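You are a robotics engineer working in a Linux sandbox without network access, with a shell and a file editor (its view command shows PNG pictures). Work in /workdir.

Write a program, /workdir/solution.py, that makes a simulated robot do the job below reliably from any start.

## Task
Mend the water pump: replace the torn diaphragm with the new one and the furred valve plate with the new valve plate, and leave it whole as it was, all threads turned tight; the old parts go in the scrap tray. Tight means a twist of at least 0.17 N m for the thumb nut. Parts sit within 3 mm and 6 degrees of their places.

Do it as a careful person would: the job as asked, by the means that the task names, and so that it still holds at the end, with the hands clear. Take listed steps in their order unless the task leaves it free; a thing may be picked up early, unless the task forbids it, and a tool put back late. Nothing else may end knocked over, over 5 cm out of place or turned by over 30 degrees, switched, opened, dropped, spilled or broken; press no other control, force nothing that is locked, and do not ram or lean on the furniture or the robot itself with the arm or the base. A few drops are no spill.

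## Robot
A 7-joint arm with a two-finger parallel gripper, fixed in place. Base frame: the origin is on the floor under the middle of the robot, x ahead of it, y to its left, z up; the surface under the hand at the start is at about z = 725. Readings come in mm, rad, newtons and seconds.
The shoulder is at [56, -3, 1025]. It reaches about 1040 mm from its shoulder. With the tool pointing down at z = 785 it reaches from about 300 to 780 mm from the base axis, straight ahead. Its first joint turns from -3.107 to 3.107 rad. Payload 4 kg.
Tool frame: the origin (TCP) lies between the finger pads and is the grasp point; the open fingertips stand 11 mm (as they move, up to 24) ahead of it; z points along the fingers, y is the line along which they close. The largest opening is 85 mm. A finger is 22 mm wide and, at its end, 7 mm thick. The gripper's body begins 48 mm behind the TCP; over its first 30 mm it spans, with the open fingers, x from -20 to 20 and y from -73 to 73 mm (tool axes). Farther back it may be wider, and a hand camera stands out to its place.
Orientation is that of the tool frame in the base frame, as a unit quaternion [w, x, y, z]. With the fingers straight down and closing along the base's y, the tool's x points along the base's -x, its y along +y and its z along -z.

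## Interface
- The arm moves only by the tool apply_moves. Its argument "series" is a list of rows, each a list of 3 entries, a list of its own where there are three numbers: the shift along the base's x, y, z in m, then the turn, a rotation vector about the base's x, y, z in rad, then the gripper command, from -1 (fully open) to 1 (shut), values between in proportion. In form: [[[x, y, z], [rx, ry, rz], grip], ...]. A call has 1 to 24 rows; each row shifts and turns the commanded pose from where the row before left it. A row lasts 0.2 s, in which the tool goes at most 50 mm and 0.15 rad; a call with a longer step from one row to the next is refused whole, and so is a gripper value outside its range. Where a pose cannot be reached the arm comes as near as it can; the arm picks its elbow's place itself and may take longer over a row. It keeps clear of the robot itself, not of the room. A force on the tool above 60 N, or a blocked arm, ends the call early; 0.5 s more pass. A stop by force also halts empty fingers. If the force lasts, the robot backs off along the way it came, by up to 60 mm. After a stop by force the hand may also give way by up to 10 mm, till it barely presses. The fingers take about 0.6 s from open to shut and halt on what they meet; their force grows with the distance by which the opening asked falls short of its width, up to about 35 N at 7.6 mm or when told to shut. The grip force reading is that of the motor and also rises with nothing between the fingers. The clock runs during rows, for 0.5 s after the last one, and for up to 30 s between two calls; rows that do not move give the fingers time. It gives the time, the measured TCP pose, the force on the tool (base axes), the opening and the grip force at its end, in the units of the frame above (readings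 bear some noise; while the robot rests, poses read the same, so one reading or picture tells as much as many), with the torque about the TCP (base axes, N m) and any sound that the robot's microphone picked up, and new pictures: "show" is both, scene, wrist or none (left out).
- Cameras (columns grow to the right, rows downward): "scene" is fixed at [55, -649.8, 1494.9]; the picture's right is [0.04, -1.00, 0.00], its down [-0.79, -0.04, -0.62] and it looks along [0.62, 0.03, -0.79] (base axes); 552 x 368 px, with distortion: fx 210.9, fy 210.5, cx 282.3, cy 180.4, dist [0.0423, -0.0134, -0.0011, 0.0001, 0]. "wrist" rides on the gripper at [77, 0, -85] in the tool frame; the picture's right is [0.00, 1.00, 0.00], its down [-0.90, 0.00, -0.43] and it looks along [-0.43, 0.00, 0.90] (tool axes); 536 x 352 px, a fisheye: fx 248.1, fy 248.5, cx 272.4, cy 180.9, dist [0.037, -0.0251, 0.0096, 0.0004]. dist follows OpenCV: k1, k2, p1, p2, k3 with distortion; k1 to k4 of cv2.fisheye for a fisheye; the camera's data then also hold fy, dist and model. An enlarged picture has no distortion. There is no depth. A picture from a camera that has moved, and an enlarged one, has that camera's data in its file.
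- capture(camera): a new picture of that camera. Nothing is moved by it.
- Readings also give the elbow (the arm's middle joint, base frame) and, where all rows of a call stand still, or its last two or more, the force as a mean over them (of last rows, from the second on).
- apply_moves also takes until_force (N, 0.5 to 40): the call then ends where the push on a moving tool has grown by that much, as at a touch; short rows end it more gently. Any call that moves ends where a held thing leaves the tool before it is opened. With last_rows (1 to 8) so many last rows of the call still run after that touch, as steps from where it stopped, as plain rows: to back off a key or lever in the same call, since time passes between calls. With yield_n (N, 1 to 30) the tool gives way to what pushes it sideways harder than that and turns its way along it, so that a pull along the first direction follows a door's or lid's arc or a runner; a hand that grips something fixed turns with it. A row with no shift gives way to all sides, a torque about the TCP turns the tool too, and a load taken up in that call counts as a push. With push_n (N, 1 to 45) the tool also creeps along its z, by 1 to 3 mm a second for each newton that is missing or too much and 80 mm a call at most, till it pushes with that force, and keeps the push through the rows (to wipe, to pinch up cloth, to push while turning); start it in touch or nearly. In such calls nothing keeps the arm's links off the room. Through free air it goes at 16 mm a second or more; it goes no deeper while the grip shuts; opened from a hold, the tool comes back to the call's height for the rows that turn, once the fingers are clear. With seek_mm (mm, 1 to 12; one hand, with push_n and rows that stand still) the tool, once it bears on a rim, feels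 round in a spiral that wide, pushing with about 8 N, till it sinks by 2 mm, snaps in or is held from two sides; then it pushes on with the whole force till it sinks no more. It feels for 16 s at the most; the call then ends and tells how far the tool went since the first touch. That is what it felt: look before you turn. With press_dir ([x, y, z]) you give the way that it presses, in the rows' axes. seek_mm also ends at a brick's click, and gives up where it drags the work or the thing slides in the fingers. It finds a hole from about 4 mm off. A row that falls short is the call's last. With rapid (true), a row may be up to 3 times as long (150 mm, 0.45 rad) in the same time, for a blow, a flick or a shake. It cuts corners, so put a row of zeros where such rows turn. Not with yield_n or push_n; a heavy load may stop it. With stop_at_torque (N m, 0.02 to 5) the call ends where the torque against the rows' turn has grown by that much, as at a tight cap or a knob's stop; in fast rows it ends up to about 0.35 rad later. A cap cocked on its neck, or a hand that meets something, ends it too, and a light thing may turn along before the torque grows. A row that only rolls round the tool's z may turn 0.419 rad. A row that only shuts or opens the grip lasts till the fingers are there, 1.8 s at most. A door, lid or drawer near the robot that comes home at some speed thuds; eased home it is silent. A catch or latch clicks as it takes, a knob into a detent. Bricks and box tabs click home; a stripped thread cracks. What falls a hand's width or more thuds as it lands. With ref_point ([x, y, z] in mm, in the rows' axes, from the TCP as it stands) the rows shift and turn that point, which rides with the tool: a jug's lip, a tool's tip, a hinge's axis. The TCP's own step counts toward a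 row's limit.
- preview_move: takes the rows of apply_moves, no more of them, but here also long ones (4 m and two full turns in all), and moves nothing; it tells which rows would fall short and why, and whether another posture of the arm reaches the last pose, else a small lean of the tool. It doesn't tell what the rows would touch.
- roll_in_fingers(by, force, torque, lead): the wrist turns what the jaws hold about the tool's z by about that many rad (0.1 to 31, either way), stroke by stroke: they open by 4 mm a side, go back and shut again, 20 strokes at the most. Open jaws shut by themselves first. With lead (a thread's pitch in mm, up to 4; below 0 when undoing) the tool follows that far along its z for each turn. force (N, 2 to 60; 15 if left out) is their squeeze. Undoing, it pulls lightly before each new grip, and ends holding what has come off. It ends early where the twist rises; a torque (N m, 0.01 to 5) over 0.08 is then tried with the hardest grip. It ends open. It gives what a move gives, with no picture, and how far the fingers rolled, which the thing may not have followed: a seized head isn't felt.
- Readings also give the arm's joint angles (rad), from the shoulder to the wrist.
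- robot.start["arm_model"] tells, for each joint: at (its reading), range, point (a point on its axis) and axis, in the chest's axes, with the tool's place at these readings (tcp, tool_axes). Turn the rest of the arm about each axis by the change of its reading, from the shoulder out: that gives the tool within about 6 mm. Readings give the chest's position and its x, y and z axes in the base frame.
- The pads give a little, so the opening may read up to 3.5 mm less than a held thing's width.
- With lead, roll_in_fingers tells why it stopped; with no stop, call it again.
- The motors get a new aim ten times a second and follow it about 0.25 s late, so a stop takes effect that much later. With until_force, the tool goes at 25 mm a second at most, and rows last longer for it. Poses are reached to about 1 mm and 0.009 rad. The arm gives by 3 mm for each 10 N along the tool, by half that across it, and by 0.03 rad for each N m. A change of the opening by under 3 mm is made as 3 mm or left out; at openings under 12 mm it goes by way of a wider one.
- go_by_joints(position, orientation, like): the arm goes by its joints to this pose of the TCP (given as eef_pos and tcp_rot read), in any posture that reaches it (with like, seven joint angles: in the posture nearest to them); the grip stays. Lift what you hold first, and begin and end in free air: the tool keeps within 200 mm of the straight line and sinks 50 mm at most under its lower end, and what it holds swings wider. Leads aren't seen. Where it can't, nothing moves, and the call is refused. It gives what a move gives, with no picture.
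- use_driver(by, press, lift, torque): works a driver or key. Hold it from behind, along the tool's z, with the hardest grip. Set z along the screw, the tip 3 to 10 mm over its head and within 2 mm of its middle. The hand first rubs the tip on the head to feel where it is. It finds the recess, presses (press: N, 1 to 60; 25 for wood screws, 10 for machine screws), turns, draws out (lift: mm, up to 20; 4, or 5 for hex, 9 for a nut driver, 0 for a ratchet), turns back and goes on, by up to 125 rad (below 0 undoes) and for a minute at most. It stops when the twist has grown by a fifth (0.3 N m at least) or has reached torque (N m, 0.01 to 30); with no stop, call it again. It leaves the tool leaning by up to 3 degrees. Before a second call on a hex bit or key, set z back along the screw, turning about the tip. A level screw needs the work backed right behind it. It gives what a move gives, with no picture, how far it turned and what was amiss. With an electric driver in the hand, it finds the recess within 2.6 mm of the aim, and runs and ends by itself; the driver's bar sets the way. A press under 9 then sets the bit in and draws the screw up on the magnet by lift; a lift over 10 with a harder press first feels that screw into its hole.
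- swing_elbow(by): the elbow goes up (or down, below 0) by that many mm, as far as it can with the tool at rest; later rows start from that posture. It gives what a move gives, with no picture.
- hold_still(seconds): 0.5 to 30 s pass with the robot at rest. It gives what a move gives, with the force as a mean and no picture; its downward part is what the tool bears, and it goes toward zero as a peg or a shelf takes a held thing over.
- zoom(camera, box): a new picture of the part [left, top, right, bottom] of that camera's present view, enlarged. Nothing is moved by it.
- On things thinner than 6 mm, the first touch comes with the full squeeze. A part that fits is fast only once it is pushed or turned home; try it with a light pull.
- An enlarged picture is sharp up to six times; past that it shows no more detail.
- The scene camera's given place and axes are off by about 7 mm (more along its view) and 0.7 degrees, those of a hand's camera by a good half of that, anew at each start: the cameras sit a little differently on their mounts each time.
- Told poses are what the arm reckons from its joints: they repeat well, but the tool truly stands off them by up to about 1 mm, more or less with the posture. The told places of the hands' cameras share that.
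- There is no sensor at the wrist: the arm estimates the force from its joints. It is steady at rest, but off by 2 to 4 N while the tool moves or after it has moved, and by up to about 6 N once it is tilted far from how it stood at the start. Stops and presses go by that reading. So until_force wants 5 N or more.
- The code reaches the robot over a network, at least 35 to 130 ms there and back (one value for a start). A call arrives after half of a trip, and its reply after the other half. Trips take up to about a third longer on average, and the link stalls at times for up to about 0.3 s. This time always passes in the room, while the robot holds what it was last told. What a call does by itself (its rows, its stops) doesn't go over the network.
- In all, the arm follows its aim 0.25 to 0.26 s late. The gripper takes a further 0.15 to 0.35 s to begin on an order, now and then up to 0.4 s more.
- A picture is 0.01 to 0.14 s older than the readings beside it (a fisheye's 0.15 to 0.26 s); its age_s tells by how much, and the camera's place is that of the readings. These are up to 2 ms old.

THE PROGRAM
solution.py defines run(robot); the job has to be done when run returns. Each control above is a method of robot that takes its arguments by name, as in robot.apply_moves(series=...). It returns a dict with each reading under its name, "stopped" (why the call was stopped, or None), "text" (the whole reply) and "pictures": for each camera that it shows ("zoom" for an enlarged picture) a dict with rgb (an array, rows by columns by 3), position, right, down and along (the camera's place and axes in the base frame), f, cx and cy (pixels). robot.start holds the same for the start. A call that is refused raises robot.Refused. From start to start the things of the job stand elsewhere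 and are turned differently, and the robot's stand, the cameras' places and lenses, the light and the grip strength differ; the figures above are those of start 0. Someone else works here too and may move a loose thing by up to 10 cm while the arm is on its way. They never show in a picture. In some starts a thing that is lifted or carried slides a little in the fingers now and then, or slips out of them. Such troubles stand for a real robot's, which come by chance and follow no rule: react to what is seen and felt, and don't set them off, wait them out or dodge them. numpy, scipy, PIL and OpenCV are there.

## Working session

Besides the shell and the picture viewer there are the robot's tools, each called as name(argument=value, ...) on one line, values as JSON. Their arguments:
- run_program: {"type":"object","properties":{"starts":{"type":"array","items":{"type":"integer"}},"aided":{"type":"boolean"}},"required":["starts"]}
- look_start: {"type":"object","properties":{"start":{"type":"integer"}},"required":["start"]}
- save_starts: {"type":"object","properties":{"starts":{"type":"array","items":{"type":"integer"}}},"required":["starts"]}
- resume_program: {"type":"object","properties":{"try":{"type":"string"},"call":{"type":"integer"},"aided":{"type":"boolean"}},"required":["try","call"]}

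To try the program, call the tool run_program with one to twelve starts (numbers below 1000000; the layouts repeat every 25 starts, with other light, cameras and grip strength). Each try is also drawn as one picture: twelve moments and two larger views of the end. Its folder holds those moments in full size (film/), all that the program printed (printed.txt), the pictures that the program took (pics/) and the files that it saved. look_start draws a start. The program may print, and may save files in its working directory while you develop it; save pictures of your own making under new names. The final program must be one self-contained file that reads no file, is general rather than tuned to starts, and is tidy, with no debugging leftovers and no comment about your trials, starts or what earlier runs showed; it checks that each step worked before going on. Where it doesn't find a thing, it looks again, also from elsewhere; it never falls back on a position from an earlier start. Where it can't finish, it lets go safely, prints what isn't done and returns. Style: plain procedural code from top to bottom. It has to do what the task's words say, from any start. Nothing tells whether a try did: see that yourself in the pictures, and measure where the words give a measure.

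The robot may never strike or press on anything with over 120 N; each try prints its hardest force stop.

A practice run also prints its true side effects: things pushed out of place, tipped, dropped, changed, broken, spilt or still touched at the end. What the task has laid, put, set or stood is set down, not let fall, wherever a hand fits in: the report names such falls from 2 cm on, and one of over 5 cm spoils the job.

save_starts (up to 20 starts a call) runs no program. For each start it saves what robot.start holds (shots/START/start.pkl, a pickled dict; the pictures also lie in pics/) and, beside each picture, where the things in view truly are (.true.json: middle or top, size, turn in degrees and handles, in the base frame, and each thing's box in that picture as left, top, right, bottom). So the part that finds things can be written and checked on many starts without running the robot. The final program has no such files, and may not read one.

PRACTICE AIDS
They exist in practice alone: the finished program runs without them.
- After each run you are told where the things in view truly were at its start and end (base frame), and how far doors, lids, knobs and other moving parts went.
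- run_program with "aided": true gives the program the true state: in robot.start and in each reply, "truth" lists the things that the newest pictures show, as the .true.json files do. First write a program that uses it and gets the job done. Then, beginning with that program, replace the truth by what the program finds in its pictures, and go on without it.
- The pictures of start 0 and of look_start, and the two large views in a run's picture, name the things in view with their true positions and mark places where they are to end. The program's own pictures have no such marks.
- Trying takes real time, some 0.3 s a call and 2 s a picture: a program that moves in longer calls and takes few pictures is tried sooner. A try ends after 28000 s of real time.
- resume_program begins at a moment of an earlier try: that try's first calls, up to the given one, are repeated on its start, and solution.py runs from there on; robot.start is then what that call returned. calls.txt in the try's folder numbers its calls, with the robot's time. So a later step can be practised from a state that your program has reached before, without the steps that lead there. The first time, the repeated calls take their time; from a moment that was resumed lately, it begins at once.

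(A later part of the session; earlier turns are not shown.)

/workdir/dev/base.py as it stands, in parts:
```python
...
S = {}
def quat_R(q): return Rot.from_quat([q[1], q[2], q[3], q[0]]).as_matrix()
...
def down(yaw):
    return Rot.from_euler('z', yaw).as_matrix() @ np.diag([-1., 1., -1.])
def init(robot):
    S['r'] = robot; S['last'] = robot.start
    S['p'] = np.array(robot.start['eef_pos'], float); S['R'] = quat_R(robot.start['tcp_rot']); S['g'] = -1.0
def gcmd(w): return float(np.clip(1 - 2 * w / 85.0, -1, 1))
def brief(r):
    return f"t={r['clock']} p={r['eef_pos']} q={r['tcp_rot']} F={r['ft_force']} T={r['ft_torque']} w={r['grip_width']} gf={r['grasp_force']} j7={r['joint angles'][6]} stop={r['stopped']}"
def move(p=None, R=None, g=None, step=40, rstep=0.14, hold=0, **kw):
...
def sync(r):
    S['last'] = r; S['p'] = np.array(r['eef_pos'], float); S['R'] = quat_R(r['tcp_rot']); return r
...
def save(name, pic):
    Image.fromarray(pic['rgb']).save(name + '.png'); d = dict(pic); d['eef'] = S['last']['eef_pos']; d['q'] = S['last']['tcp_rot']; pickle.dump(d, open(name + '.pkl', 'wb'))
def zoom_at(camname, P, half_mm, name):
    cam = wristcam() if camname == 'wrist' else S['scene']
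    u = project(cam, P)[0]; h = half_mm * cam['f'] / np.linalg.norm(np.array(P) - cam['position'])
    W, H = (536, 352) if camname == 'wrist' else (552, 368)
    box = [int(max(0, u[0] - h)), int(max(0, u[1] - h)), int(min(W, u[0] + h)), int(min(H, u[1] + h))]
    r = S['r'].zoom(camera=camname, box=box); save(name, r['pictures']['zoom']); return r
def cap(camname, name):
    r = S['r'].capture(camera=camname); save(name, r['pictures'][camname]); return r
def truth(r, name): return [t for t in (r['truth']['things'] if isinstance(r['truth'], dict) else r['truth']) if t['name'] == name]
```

run_program(starts=[0], aided=true)

```text
start 0: the program ran to its end; ended at 22 s after 23 calls; force stops 0; side effects: none; picture: runs/003_start0/film.png
truly, at the start (base frame, mm): new diaphragm middle [389.0, -599.0, 730.0], turned -156.0 degrees; new valve plate middle [450.0, -671.0, 731.0], turned -175.0 degrees; pump head middle [470.0, -499.0, 832.0], turned -135.0 degrees; thumb nut middle [470.0, -456.0, 852.0], turned -135.0 degrees; thumb nut middle [513.0, -499.0, 852.0], turned -135.0 degrees; thumb nut middle [428.0, -499.0, 852.0], turned -135.0 degrees; thumb nut middle [470.0, -541.0, 852.0], turned -135.0 degrees; scrap top [258.0, -711.0, 729.0], turned -135.0 degrees; pump motor middle [470.0, -499.0, 788.0], turned -135.0 degrees
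truly, at the end (base frame, mm): new diaphragm middle [389.0, -599.0, 730.0], turned -156.0 degrees; new valve plate middle [450.0, -671.0, 731.0], turned -175.0 degrees; pump head middle [470.0, -499.0, 832.0], turned -135.0 degrees; thumb nut middle [470.0, -456.0, 852.0], turned -135.0 degrees; thumb nut middle [513.0, -499.0, 852.0], turned -135.0 degrees; thumb nut middle [428.0, -499.0, 852.0], turned -135.0 degrees; thumb nut middle [470.0, -541.0, 852.0], turned -135.0 degrees; scrap top [258.0, -711.0, 729.0], turned -135.0 degrees; pump motor middle [470.0, -499.0, 788.0], turned -135.0 degrees; scrap tray middle [258.0, -711.0, 739.0], turned -135.0 degrees; leaflet middle [606.0, -813.0, 858.0], turned -139.0 degrees
': [840.0, 865.0]}, {'name': 'scrap', 'top': [258.0, -711.0, 729.0], 'size': [99.0, 174.0], 'yaw': -135.0}, {'name': 'pump motor', 'centre': [470.0, -499.0, 788.0], 'size': [150.0, 110.0, 126.0], 'yaw': -135.0, 'tilt': 0, 'foot_top_z': [725.0, 851.0]}]
['Refused', 'start']
2.76 times; it has an f, cx and cy of its own
{'position': array([  55. , -649.8, 1494.9]), 'right': array([ 0.0449, -0.999 ,  0.    ]), 'down': array([-0.7856, -0.0353, -0.6177]), 'along': array([ 0.6171,  0.0277, -0.7864]), 'f': 582.9, 'cx': 125.3, 'cy': 193.7, 'age_s': 0.024, 'rgb': (372, 552, 3)}
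clock: 2.3
eef_pos: [428.4, -456.5, 1029.3]
tcp_rot: [0.0, 0.383, 0.924, 0.001]
ft_force: [0.0, 1.1, 2.1]
ft_torque: [-0.21, -0.03, 0.01]
grip_width: 85.2
grasp_force: 0.0
joint angles: [-0.817, 0.702, 0.187, 0.895, -0.122, 1.552, -2.967]
elbow: [243.1, -202.1, 1344.9]
joints allow a turn about the tool's z of: [0.175, -6.283]
chest position: [-0.1, 0.1, 1024.7]
chest axes: [[1.0, 0.0, 0.0], [0.0, 1.0, 0.0], [0.0, 0.0, 1.0]]
t=4.2 p=[497.6, -527.0, 1019.6] q=[0.315, 0.36, 0.868, -0.132] F=[-1.8, 0.2, -0.1] T=[0.03, -0.37, 0.05] w=85.2 gf=0.1 j7=-2.566 stop=None
{'position': array([ 418.1, -446.8, 1034.1]), 'right': array([ 0.7097,  0.7044, -0.0046]), 'down': array([ 0.2949, -0.2912,  0.9101]), 'along': array([ 0.6398, -0.6472, -0.4144]), 'f': 621.2, 'cx': 31.5, 'cy': 255.0, 'age_s': 0.207, 'rgb': (536, 536, 3)}
t=7.2 p=[384.7, -413.8, 1019.9] q=[0.316, 0.36, 0.868, -0.133] F=[-0.8, 0.5, 1.2] T=[0.07, -0.19, 0.15] w=85.2 gf=0.0 j7=-2.396 stop=None
t=9.7 p=[384.6, -413.9, 819.2] q=[0.316, 0.36, 0.868, -0.132] F=[-0.1, 0.1, 2.4] T=[0.13, 0.01, -0.03] w=85.2 gf=0.1 j7=-2.077 stop=None
t=11.5 p=[384.9, -413.8, 930.1] q=[0.316, 0.36, 0.868, -0.132] F=[-1.1, 0.0, 1.4] T=[0.1, -0.2, 0.03] w=85.2 gf=0.0 j7=-1.857 stop=None
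t=15.1 p=[491.0, -519.2, 919.4] q=[0.0, 0.384, 0.924, -0.001] F=[-0.9, 1.4, 1.8] T=[-0.31, -0.14, 0.0] w=85.2 gf=0.1 j7=-2.859 stop=None
t=17.1 p=[389.1, -597.6, 930.0] q=[0.002, 0.382, 0.924, 0.001] F=[-0.4, 1.2, -0.3] T=[-0.2, -0.1, 0.03] w=85.2 gf=0.0 j7=-2.698 stop=None
t=18.6 p=[388.3, -598.9, 890.3] q=[0.002, 0.383, 0.924, -0.001] F=[-1.4, 0.2, -0.6] T=[-0.05, -0.2, 0.06] w=85.2 gf=0.1 j7=-2.667 stop=None
t=20.8 p=[408.4, -621.5, 902.8] q=[0.001, 0.382, 0.924, -0.003] F=[0.5, -0.3, 1.7] T=[0.0, 0.06, 0.15] w=85.2 gf=0.0 j7=-2.85 stop=None
t=21.9 p=[407.8, -621.4, 863.7] q=[0.001, 0.383, 0.924, -0.004] F=[-1.3, 0.8, 1.8] T=[-0.2, -0.16, 0.12] w=85.2 gf=0.1 j7=-2.714 stop=None
```

```bash
cd /workdir/runs/003_start0; ls . pics film; cat calls.txt | cut -c1-200; cat > /workdir/dev/mont.py <<'EOF'
import sys
from PIL import Image
out, cols, size = sys.argv[1], int(sys.argv[2]), int(sys.argv[3])
fs = sys.argv[4:]
ims = [Image.open(f).convert('RGB') for f in fs]
ims = [im.resize((int(im.width*size/max(im.size)), int(im.height*size/max(im.size))), Image.LANCZOS) for im in ims]
h = max(im.height for im in ims)
W = Image.new('RGB', (size*cols, h*((len(fs)+cols-1)//cols)))
for i, im in enumerate(ims): W.paste(im, ((i%cols)*size, (i//cols)*h))
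W.save(out)
EOF
python3 /workdir/dev/mont.py /workdir/pics/m1.png 3 560 poster_s.png poster_w.png poster_w?.png;  python3 /workdir/dev/mont.py /workdir/pics/m2.png 3 560 pump_s.png side_w.png side_z.png top_w.png top_z.png dia_z.png val_z.png
```

```text
.:
calls.txt
dia_z.pkl
dia_z.png
film
film.png
pics
poster_s.pkl
poster_s.png
poster_w.pkl
poster_w.png
poster_w0.pkl
poster_w0.png
poster_w1.pkl
poster_w1.png
poster_w2.pkl
poster_w2.png
poster_w3.pkl
poster_w3.png
printed.txt
pump_s.pkl
pump_s.png
side_w.pkl
side_w.png
side_z.pkl
side_z.png
solution.py
top_w.pkl
top_w.png
top_z.pkl
top_z.png
val_z.pkl
val_z.png

film:
00_0s.png
01_0s.png
02_5s.png
03_5s.png
04_5s.png
05_12s.png
06_12s.png
07_17s.png
08_17s.png
09_17s.png
10_22s.png
11_22s.png

pics:
000_scene.json
000_scene.png
000_wrist.json
000_wrist.png
001_zoom.json
001_zoom.png
002_zoom.json
002_zoom.png
005_wrist.json
005_wrist.png
006_zoom.json
006_zoom.png
007_zoom.json
007_zoom.png
008_zoom.json
008_zoom.png
010_zoom.json
010_zoom.png
013_wrist.json
013_wrist.png
014_zoom.json
014_zoom.png
018_wrist.json
018_wrist.png
019_zoom.json
019_zoom.png
023_zoom.json
023_zoom.png
026_zoom.json
026_zoom.png
1 0.1 s zoom
2 0.3 s zoom
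3 2.3 s apply_moves
4 4.2 s apply_moves
5 4.3 s capture
6 4.5 s zoom
7 4.8 s zoom
8 5.2 s zoom
9 5.5 s zoom
10 7.2 s apply_moves
11 9.7 s apply_moves
12 9.9 s capture
13 10.1 s zoom
14 11.5 s apply_moves
15 15.1 s apply_moves
16 15.2 s capture
17 15.4 s zoom
18 17.1 s apply_moves
19 18.6 s apply_moves
20 18.8 s zoom
21 20.8 s apply_moves
22 21.9 s apply_moves
23 22.0 s zoom
```

View /workdir/pics/m1.png

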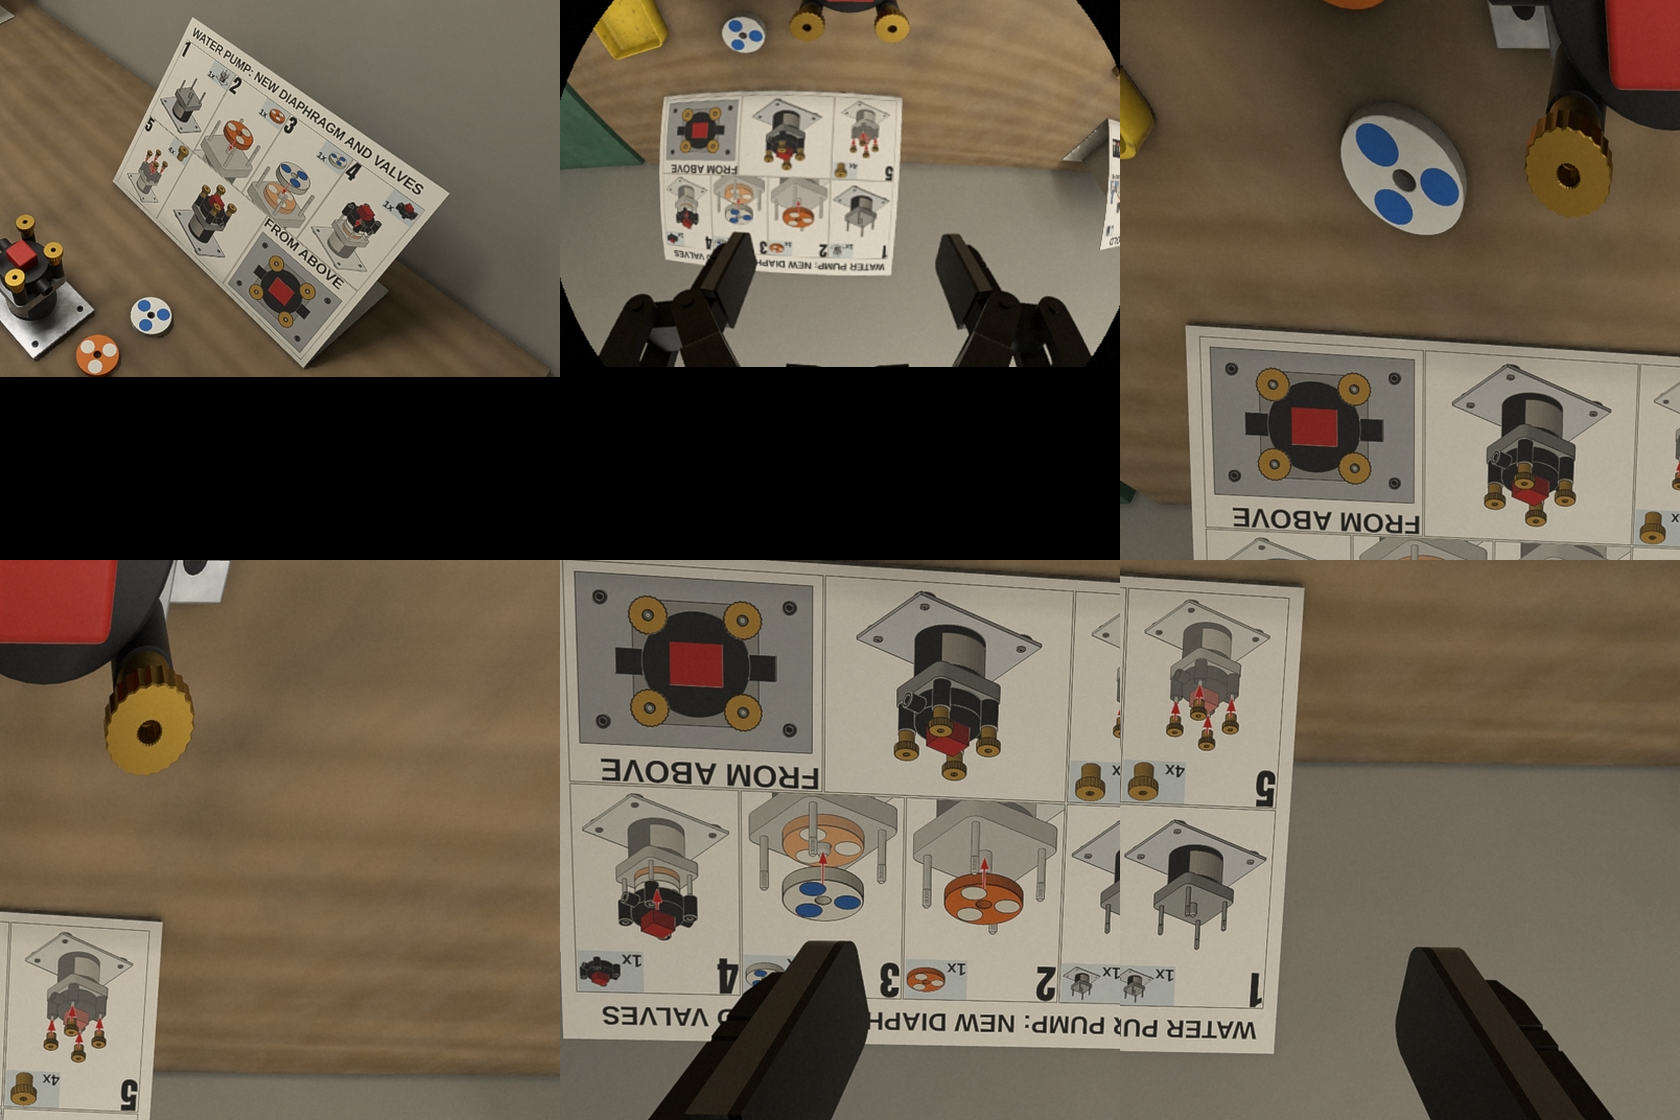

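View /workdir/pics/m2.png

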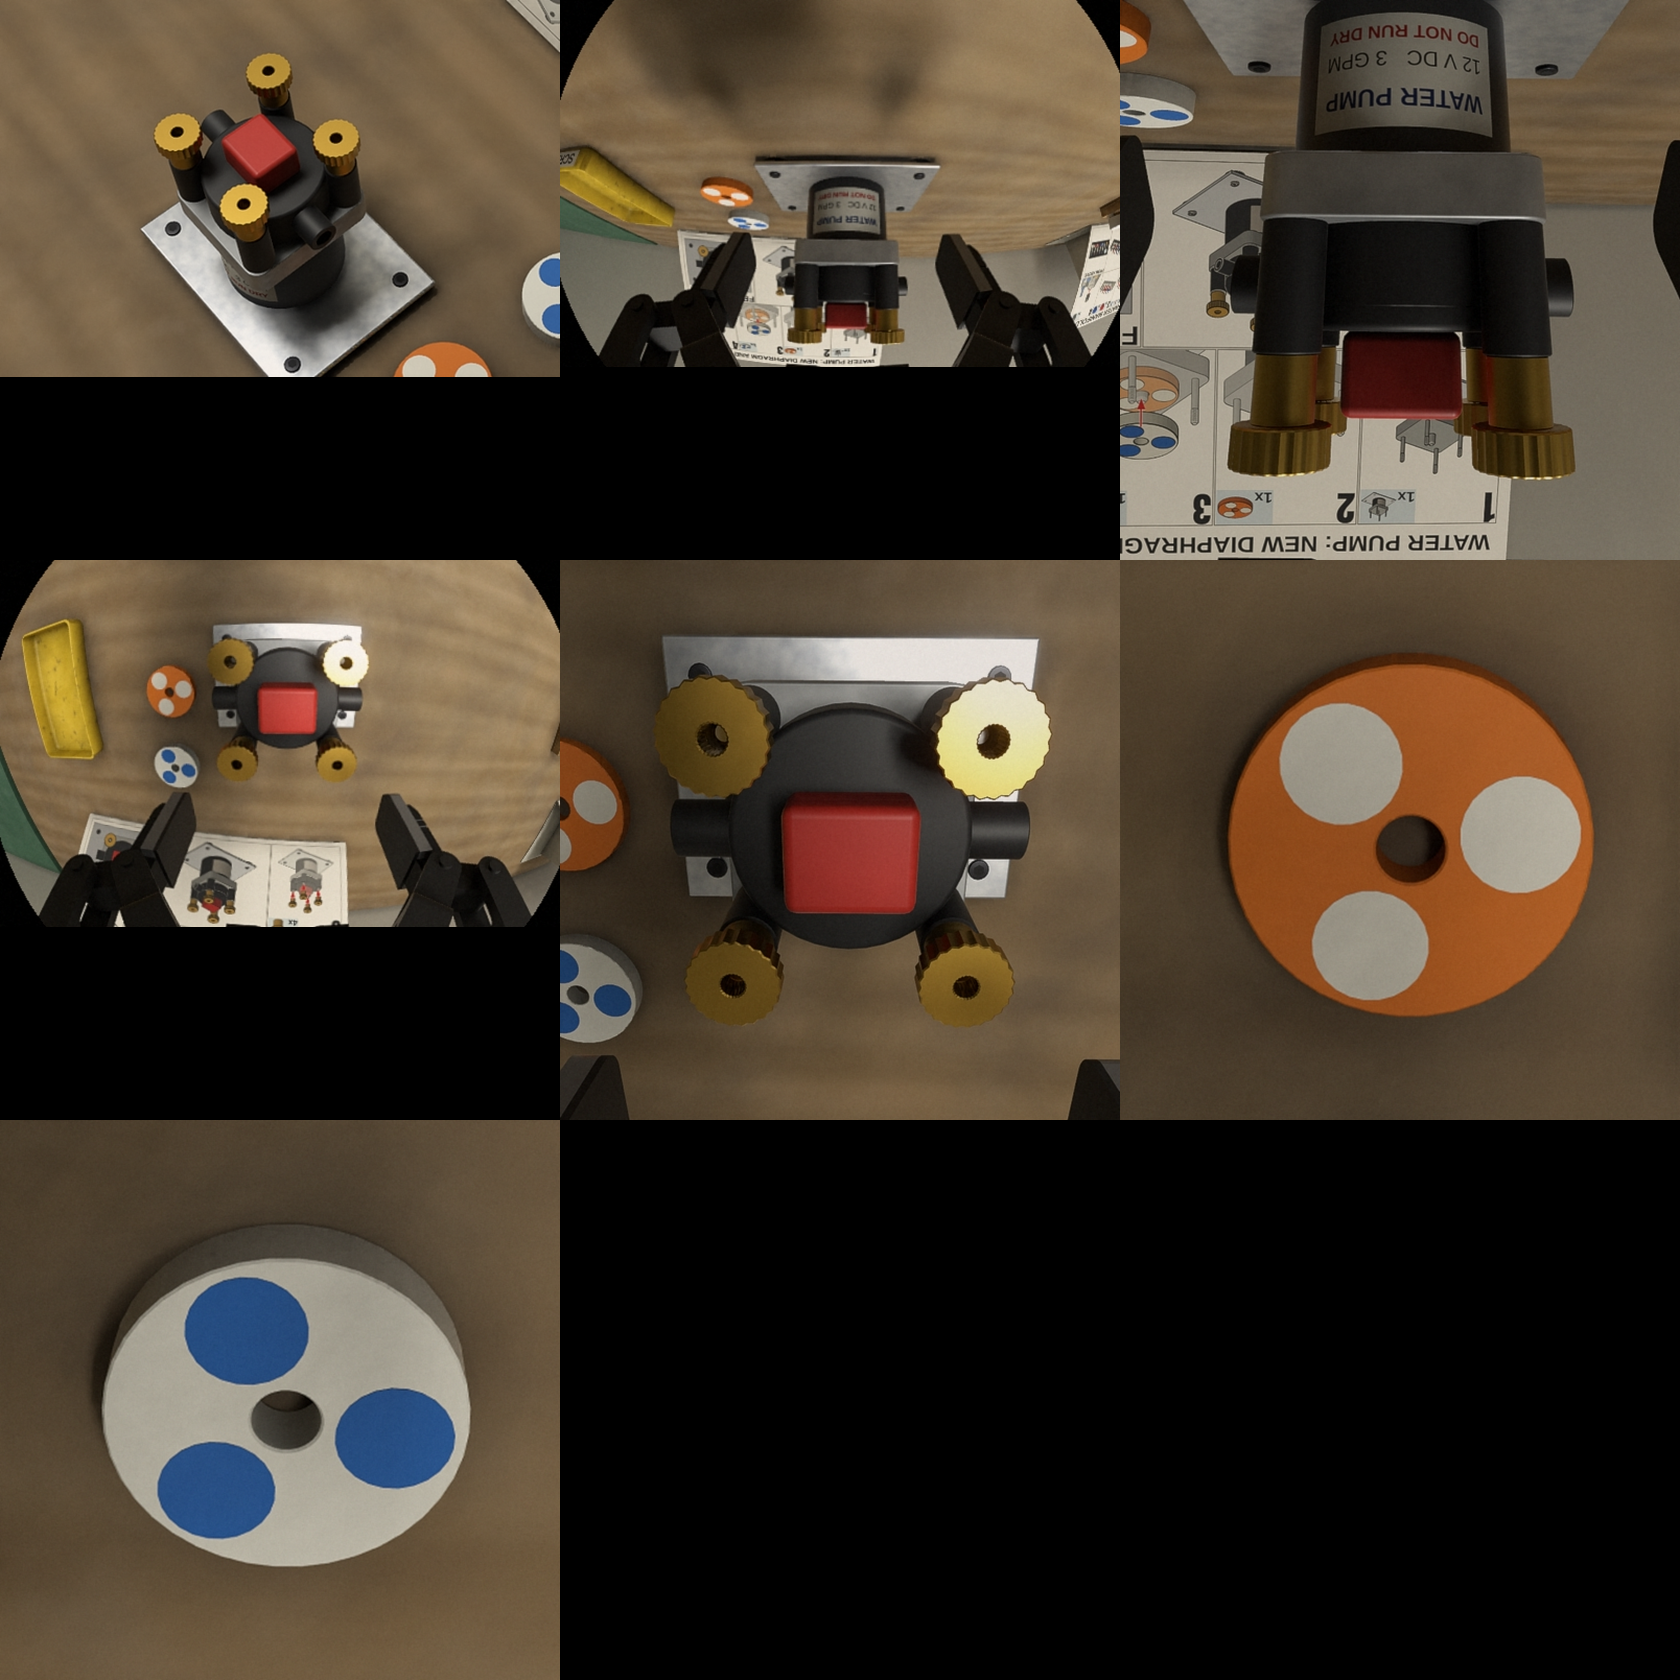

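```bash
cd /workdir; cat > dev/e2.py <<'EOF'
def show(r):
    print('\n'.join(l for l in r['text'].split('\n') if not l.startswith(('chest', 'elbow'))).replace('\n', ' | '))
    print('   keys', {k: v for k, v in r.items() if k not in ('text', 'pictures', 'truth', 'clock', 'eef_pos', 'tcp_rot', 'ft_force', 'ft_torque', 'grip_width', 'grasp_force', 'joint angles', 'elbow', 'chest position', 'chest axes')})
def run(robot):
    init(robot); S['scene'] = robot.start['pictures']['scene']
    P = np.array([470.2, -498.5, 0.])
    N = P + [-42.43, 0, 0]
    r = move([N[0], N[1], 960], down(np.radians(180))); show(r)
    r = move(g=gcmd(36)); show(r)
    r = move([N[0], N[1], 900]); show(r)
    r = move([N[0], N[1], 882.5], step=4, until_force=8); show(r)
    cap('wrist', 'a_w'); zoom_at('wrist', N + [0, 0, 860], 40, 'a_z'); zoom_at('scene', N + [0, 0, 850], 70, 'a_s')
    r = move(g=1); show(r)
    r = robot.hold_still(seconds=1); show(r)
    zoom_at('wrist', N + [0, 0, 860], 40, 'b_z')
    for i in range(6):
        r = sync(robot.roll_in_fingers(by=-12.56, force=30, lead=-1.0, torque=0.6)); show(r)
        rr = zoom_at('wrist', N + [0, 0, 860], 40, f'c{i}_z'); print(truth(rr, 'thumb nut'))
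        if r['grip_width'] < 27: break
    zoom_at('scene', N + [0, 0, 850], 70, 'd_s')
EOF
cat dev/base.py dev/e2.py > solution.py
```

```text
(no output)
```

run_program(starts=[0], aided=true)

```text
start 0: the program ran to its end; ended at 358 s after 23 calls; force stops 0; side effects: none; picture: runs/004_start0/film.png
truly, at the start (base frame, mm): new diaphragm middle [389.0, -599.0, 730.0], turned -156.0 degrees; new valve plate middle [450.0, -671.0, 731.0], turned -175.0 degrees; pump head middle [470.0, -499.0, 832.0], turned -135.0 degrees; thumb nut middle [470.0, -456.0, 852.0], turned -135.0 degrees; thumb nut middle [513.0, -499.0, 852.0], turned -135.0 degrees; thumb nut middle [428.0, -499.0, 852.0], turned -135.0 degrees; thumb nut middle [470.0, -541.0, 852.0], turned -135.0 degrees; scrap top [258.0, -711.0, 729.0], turned -135.0 degrees; pump motor middle [470.0, -499.0, 788.0], turned -135.0 degrees
truly, at the end (base frame, mm): new diaphragm middle [389.0, -599.0, 730.0], turned -156.0 degrees; new valve plate middle [450.0, -671.0, 731.0], turned -175.0 degrees; pump head middle [470.0, -498.0, 832.0], turned -135.0 degrees; thumb nut middle [470.0, -456.0, 852.0], turned -135.0 degrees; thumb nut middle [512.0, -498.0, 852.0], turned -135.0 degrees; thumb nut middle [427.0, -498.0, 858.0], turned -13.0 degrees; thumb nut middle [470.0, -541.0, 852.0], turned -135.0 degrees; scrap top [258.0, -711.0, 729.0], turned -135.0 degrees; pump motor middle [470.0, -498.0, 788.0], turned -135.0 degrees; scrap tray middle [258.0, -711.0, 739.0], turned -135.0 degrees; leaflet middle [606.0, -813.0, 858.0], turned -139.0 degrees
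 -135.0, 'tilt': 0, 'foot_top_z': [840.0, 865.0]}, {'name': 'thumb nut', 'centre': [428.0, -498.0, 858.0], 'size': [25.0, 25.0, 25.0], 'yaw': -14.0, 'tilt': 0, 'foot_top_z': [846.0, 871.0]}, {'name': 'thumb nut', 'centre': [470.0, -541.0, 852.0], 'size': [25.0, 25.0, 25.0], 'yaw': -135.0, 'tilt': 0, 'foot_top_z': [840.0, 865.0]}]
clock: 304.1 | eef_pos: [427.8, -498.4, 891.6] | tcp_rot: [-0.014, 0.92, 0.393, 0.003] | ft_force: [-0.4, 0.7, 0.7] | mean force: [-0.45, 0.57, 0.73] | ft_torque: [-0.33, -0.03, 0.15] | grip_width: 38.1 | grasp_force: 0.0 | joint angles: [-1.019, 0.897, -0.185, 0.969, 0.138, 1.311, 1.67] | fingers rolled: -3.578 | strokes: 4 | stopped: it turns too hard, or the strokes slip, at about 0.50 N m
   keys {'stopped': 'it turns too hard, or the strokes slip, at about 0.50 N m', 'mean force': [-0.45, 0.57, 0.73], 'fingers rolled': -3.578, 'strokes': 4}
[{'name': 'thumb nut', 'centre': [470.0, -456.0, 852.0], 'size': [25.0, 25.0, 25.0], 'yaw': -135.0, 'tilt': 0, 'foot_top_z': [840.0, 865.0]}, {'name': 'thumb nut', 'centre': [512.0, -498.0, 852.0], 'size': [25.0, 25.0, 25.0], 'yaw': -135.0, 'tilt': 0, 'foot_top_z': [840.0, 865.0]}, {'name': 'thumb nut', 'centre': [427.0, -498.0, 858.0], 'size': [25.0, 25.0, 25.0], 'yaw': -14.0, 'tilt': 0, 'foot_top_z': [846.0, 871.0]}, {'name': 'thumb nut', 'centre': [470.0, -541.0, 852.0], 'size': [25.0, 25.0, 25.0], 'yaw': -135.0, 'tilt': 0, 'foot_top_z': [840.0, 865.0]}]
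clock: 357.9 | eef_pos: [427.7, -499.0, 895.5] | tcp_rot: [-0.008, 0.91, -0.415, -0.008] | ft_force: [0.2, -0.2, 0.7] | mean force: [0.28, -0.17, 0.74] | ft_torque: [-0.11, 0.06, 0.03] | grip_width: 0.0 | grasp_force: 28.0 | joint angles: [-0.862, 0.881, 0.188, 0.977, -0.155, 1.318, 0.168] | fingers rolled: -4.573 | strokes: 3 | stopped: the grip shut on nothing
   keys {'stopped': 'the grip shut on nothing', 'mean force': [0.28, -0.17, 0.74], 'fingers rolled': -4.573, 'strokes': 3}
[{'name': 'thumb nut', 'centre': [470.0, -456.0, 852.0], 'size': [25.0, 25.0, 25.0], 'yaw': -135.0, 'tilt': 0, 'foot_top_z': [840.0, 865.0]}, {'name': 'thumb nut', 'centre': [512.0, -498.0, 852.0], 'size': [25.0, 25.0, 25.0], 'yaw': -135.0, 'tilt': 0, 'foot_top_z': [840.0, 865.0]}, {'name': 'thumb nut', 'centre': [427.0, -498.0, 858.0], 'size': [25.0, 25.0, 25.0], 'yaw': -13.0, 'tilt': 0, 'foot_top_z': [846.0, 871.0]}, {'name': 'thumb nut', 'centre': [470.0, -541.0, 852.0], 'size': [25.0, 25.0, 25.0], 'yaw': -135.0, 'tilt': 0, 'foot_top_z': [840.0, 865.0]}]
```

```bash
cd /workdir/runs/004_start0; python3 - <<'EOF'
for l in open('printed.txt'):
    if l.startswith('[{'):
        t=eval(l); print('     TRUTH',[(x['centre'],x['yaw'],x['tilt']) for x in t if x['centre'][0]<440])
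    elif 'keys' not in l: print(l.strip())
EOF
python3 /workdir/dev/mont.py /workdir/pics/m1.png 4 420 a_w.png a_z.png a_s.png b_z.png c0_z.png c2_z.png c4_z.png d_s.png
```

```text
clock: 5.2 | eef_pos: [428.2, -500.6, 959.7] | tcp_rot: [0.0, 1.0, 0.002, 0.001] | ft_force: [-1.6, 0.0, 1.5] | ft_torque: [-0.18, -0.17, 0.12] | grip_width: 85.2 | grasp_force: 0.0 | joint angles: [-1.147, 0.892, -0.579, 0.859, 0.442, 1.489, 0.721] | joints allow a turn about the tool's z of: [4.189, -2.443]
clock: 6.8 | eef_pos: [428.5, -500.1, 959.3] | tcp_rot: [0.001, 1.0, 0.003, -0.001] | ft_force: [-1.9, 0.5, 1.3] | mean force: [-1.91, 0.55, 1.26] | ft_torque: [-0.27, -0.24, 0.11] | grip_width: 36.3 | grasp_force: 0.1 | joint angles: [-1.145, 0.89, -0.579, 0.862, 0.443, 1.487, 0.721] | joints allow a turn about the tool's z of: [4.189, -2.443]
clock: 7.8 | eef_pos: [428.6, -500.1, 899.1] | tcp_rot: [0.001, 1.0, 0.003, -0.001] | ft_force: [-0.7, -1.1, 1.2] | ft_torque: [0.07, -0.13, 0.15] | grip_width: 36.3 | grasp_force: 0.1 | joint angles: [-1.169, 0.935, -0.59, 0.983, 0.48, 1.342, 0.679] | joints allow a turn about the tool's z of: [4.189, -2.618]
clock: 9.5 | eef_pos: [427.9, -500.2, 881.4] | tcp_rot: [0.001, 1.0, 0.003, -0.001] | ft_force: [-0.9, -1.3, 0.8] | ft_torque: [0.16, -0.24, 0.23] | grip_width: 36.3 | grasp_force: 0.1 | joint angles: [-1.171, 0.951, -0.581, 1.009, 0.483, 1.302, 0.674] | joints allow a turn about the tool's z of: [4.363, -2.618]
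clock: 11.5 | eef_pos: [428.2, -498.6, 882.2] | tcp_rot: [-0.001, 1.0, 0.003, -0.001] | ft_force: [-2.3, 2.1, 2.4] | mean force: [-2.04, 0.93, 2.52] | ft_torque: [0.03, -0.39, 0.18] | grip_width: 23.9 | grasp_force: 35.0 | joint angles: [-1.171, 0.949, -0.583, 1.011, 0.482, 1.304, 0.674] | joints allow a turn about the tool's z of: [4.363, -2.618]
clock: 13.2 | eef_pos: [428.2, -498.6, 882.2] | tcp_rot: [-0.002, 1.0, 0.003, -0.001] | ft_force: [-3.2, 2.3, 4.6] | mean force: [-2.69, 2.15, 3.51] | ft_torque: [0.27, -0.21, 0.33] | grip_width: 23.9 | grasp_force: 35.0 | joint angles: [-1.171, 0.951, -0.583, 1.009, 0.482, 1.306, 0.674]
clock: 87.0 | eef_pos: [427.6, -498.6, 884.6] | tcp_rot: [-0.003, 1.0, 0.002, -0.004] | ft_force: [-0.4, -1.7, 0.1] | mean force: [-0.32, -1.67, 0.12] | ft_torque: [0.23, 0.01, 0.05] | grip_width: 37.5 | grasp_force: 0.1 | joint angles: [-1.005, 0.888, -0.161, 1.007, 0.133, 1.265, 0.864] | fingers rolled: -12.566 | strokes: 6
     TRUTH [([428.0, -498.0, 854.0], -135.0, 0)]
clock: 161.2 | eef_pos: [427.8, -498.7, 886.9] | tcp_rot: [-0.008, 1.0, -0.003, -0.003] | ft_force: [-2.5, -0.6, 1.0] | mean force: [-2.67, -0.58, 0.98] | ft_torque: [-0.11, -0.29, 0.06] | grip_width: 37.5 | grasp_force: 0.2 | joint angles: [-0.958, 0.887, -0.044, 0.993, 0.031, 1.281, 0.915] | fingers rolled: -12.566 | strokes: 6
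     TRUTH [([428.0, -498.0, 856.0], -136.0, 0)]
clock: 235.7 | eef_pos: [427.8, -498.7, 889.3] | tcp_rot: [-0.012, 1.0, -0.004, -0.005] | ft_force: [-0.6, -1.7, 1.4] | mean force: [-0.66, -1.61, 1.37] | ft_torque: [0.03, -0.07, 0.11] | grip_width: 37.5 | grasp_force: 0.2 | joint angles: [-0.946, 0.89, -0.01, 0.974, 0.002, 1.304, 0.93] | fingers rolled: -12.566 | strokes: 6
     TRUTH [([428.0, -498.0, 858.0], -136.0, 0)]
clock: 268.6 | eef_pos: [428.0, -498.9, 890.5] | tcp_rot: [-0.014, 0.995, -0.101, -0.005] | ft_force: [-0.3, 1.1, 1.3] | mean force: [-0.31, 1.0, 1.2] | ft_torque: [-0.23, -0.06, 0.06] | grip_width: 36.9 | grasp_force: 0.1 | joint angles: [-0.929, 0.888, 0.033, 0.972, -0.038, 1.309, 0.759] | fingers rolled: -2.513 | strokes: 4 | stopped: it turns too hard, or the strokes slip, at about 0.48 N m
     TRUTH [([428.0, -498.0, 858.0], -14.0, 0)]
clock: 304.1 | eef_pos: [427.8, -498.4, 891.6] | tcp_rot: [-0.014, 0.92, 0.393, 0.003] | ft_force: [-0.4, 0.7, 0.7] | mean force: [-0.45, 0.57, 0.73] | ft_torque: [-0.33, -0.03, 0.15] | grip_width: 38.1 | grasp_force: 0.0 | joint angles: [-1.019, 0.897, -0.185, 0.969, 0.138, 1.311, 1.67] | fingers rolled: -3.578 | strokes: 4 | stopped: it turns too hard, or the strokes slip, at about 0.50 N m
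     TRUTH [([427.0, -498.0, 858.0], -14.0, 0)]
clock: 357.9 | eef_pos: [427.7, -499.0, 895.5] | tcp_rot: [-0.008, 0.91, -0.415, -0.008] | ft_force: [0.2, -0.2, 0.7] | mean force: [0.28, -0.17, 0.74] | ft_torque: [-0.11, 0.06, 0.03] | grip_width: 0.0 | grasp_force: 28.0 | joint angles: [-0.862, 0.881, 0.188, 0.977, -0.155, 1.318, 0.168] | fingers rolled: -4.573 | strokes: 3 | stopped: the grip shut on nothing
     TRUTH [([427.0, -498.0, 858.0], -13.0, 0)]
```

View /workdir/pics/m1.png

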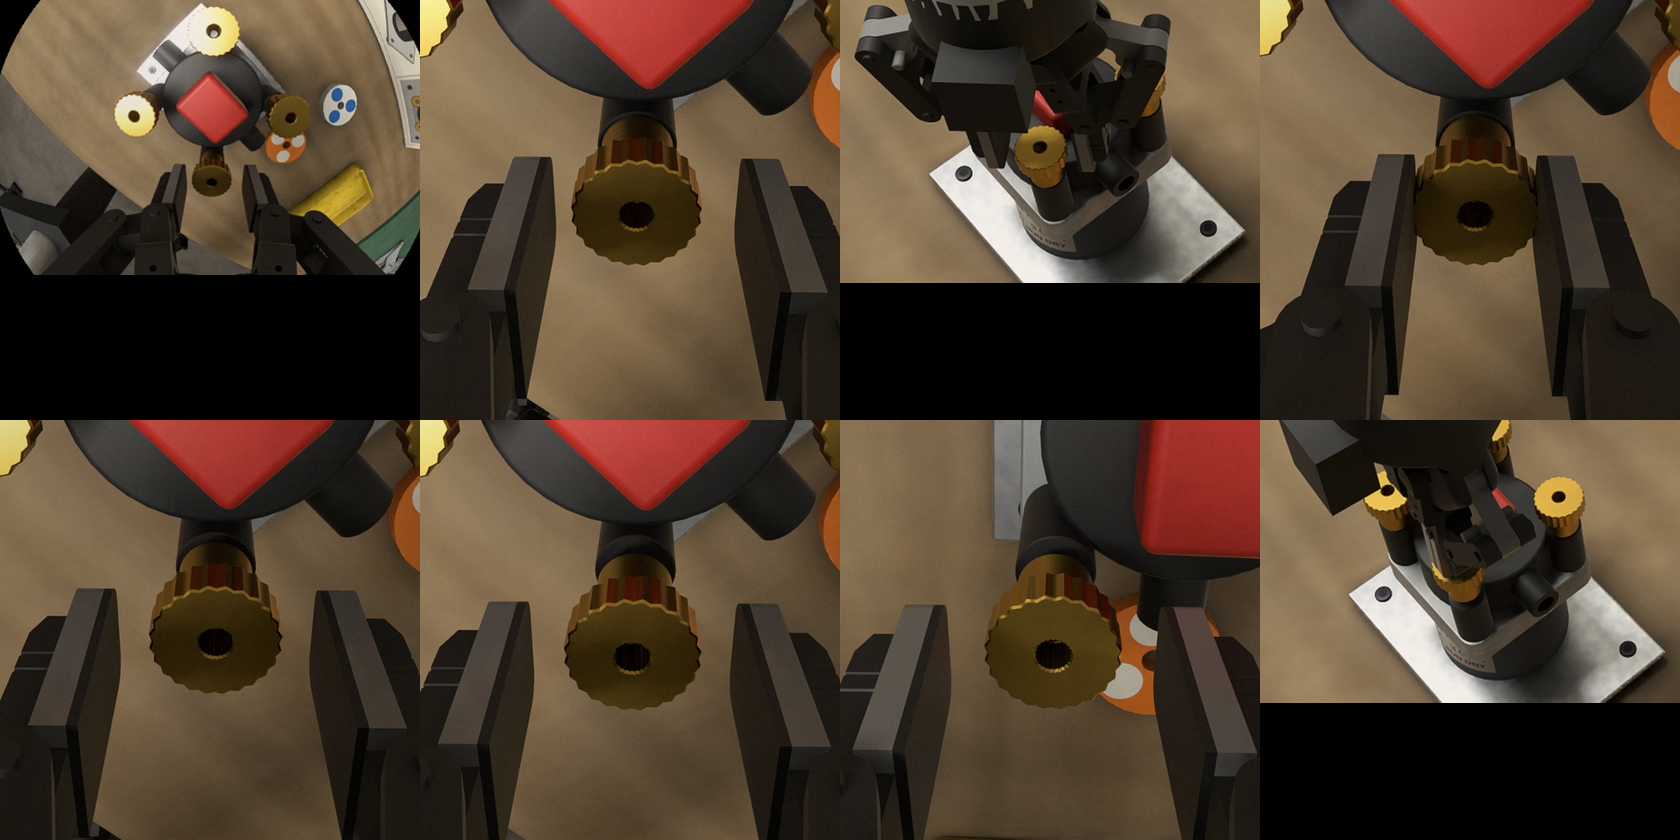

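```bash
cd /workdir; cat >> dev/base.py <<'EOF'
import time
def show(r):
    print('\n'.join(l for l in r['text'].split('\n') if not l.startswith(('chest', 'elbow'))).replace('\n', ' | '))
def tr(r, name, near=None):
    return [(t['centre'], t['yaw'], t['tilt']) for t in truth(r, name) if near is None or np.hypot(t['centre'][0] - near[0], t['centre'][1] - near[1]) < 20]
def rows(series, **kw):
    r = S['r'].apply_moves(series=[[[float(x) / 1000 for x in a], [float(x) for x in b], float(g)] for a, b, g in series], **kw); S['last'] = r; S['g'] = series[-1][2]; return r
def goto(p, R=None, n=2, **kw):
    R = S['R'] if R is None else R
    for i in range(n):
        sync(S['last'])
        if i and np.linalg.norm(S['p'] - p) < 0.3: break
        r = move(p, R, **kw); print('   goto', np.round(np.array(r['eef_pos']) - p, 1), np.round(Rot.from_matrix(quat_R(r['tcp_rot']) @ R.T).as_rotvec(), 4), r['clock'], r['stopped'])
    S['R'] = R; S['p'] = np.array(p, float)
    return r
Z3 = [0, 0, 0]
EOF
cat > dev/e3.py <<'EOF'
def run(robot):
    init(robot); S['scene'] = robot.start['pictures']['scene']; t0 = time.time()
    P = np.mean([t['centre'] for t in truth(robot.start, 'pump head')], 0); P[2] = 0
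    N = P + [-42.43, 0, 0]
    r = move([N[0], N[1], 930], down(np.radians(0)), g=gcmd(35)); show(r)
    yaw = -2.75 - r['joint angles'][6]
    r = goto([N[0], N[1], 900], down(yaw), n=3); show(r)
    r = goto([N[0], N[1], 882.5], n=3); show(r)
    cap('wrist', 'a_w')
    for i in range(9):
        r = rows([(Z3, Z3, 1)] + [([0, 0, 0.418 / 6.283], [0, 0, 0.418], 1)] * 13); print(i, brief(r), tr(r, 'thumb nut', N), round(time.time() - t0))
        if i >= 5:
            r = rows([([0, 0, 1.5], Z3, 1)] * 2 + [(Z3, Z3, 1)] * 2); print('   up', brief(r), tr(r, 'thumb nut', N))
            r = rows([([0, 0, -1.5], Z3, 1)] * 2); print('   dn', brief(r), tr(r, 'thumb nut', N))
        r = rows([(Z3, Z3, gcmd(33))] + [(Z3, [0, 0, -0.418], gcmd(33))] * 13); print('   ', brief(r), tr(r, 'thumb nut', N), round(time.time() - t0))
    r = zoom_at('scene', N + [0, 0, 850], 50, 'd_s'); print(tr(r, 'thumb nut', N))
EOF
cat dev/base.py dev/e3.py > solution.py
```

```text
(no output)
```

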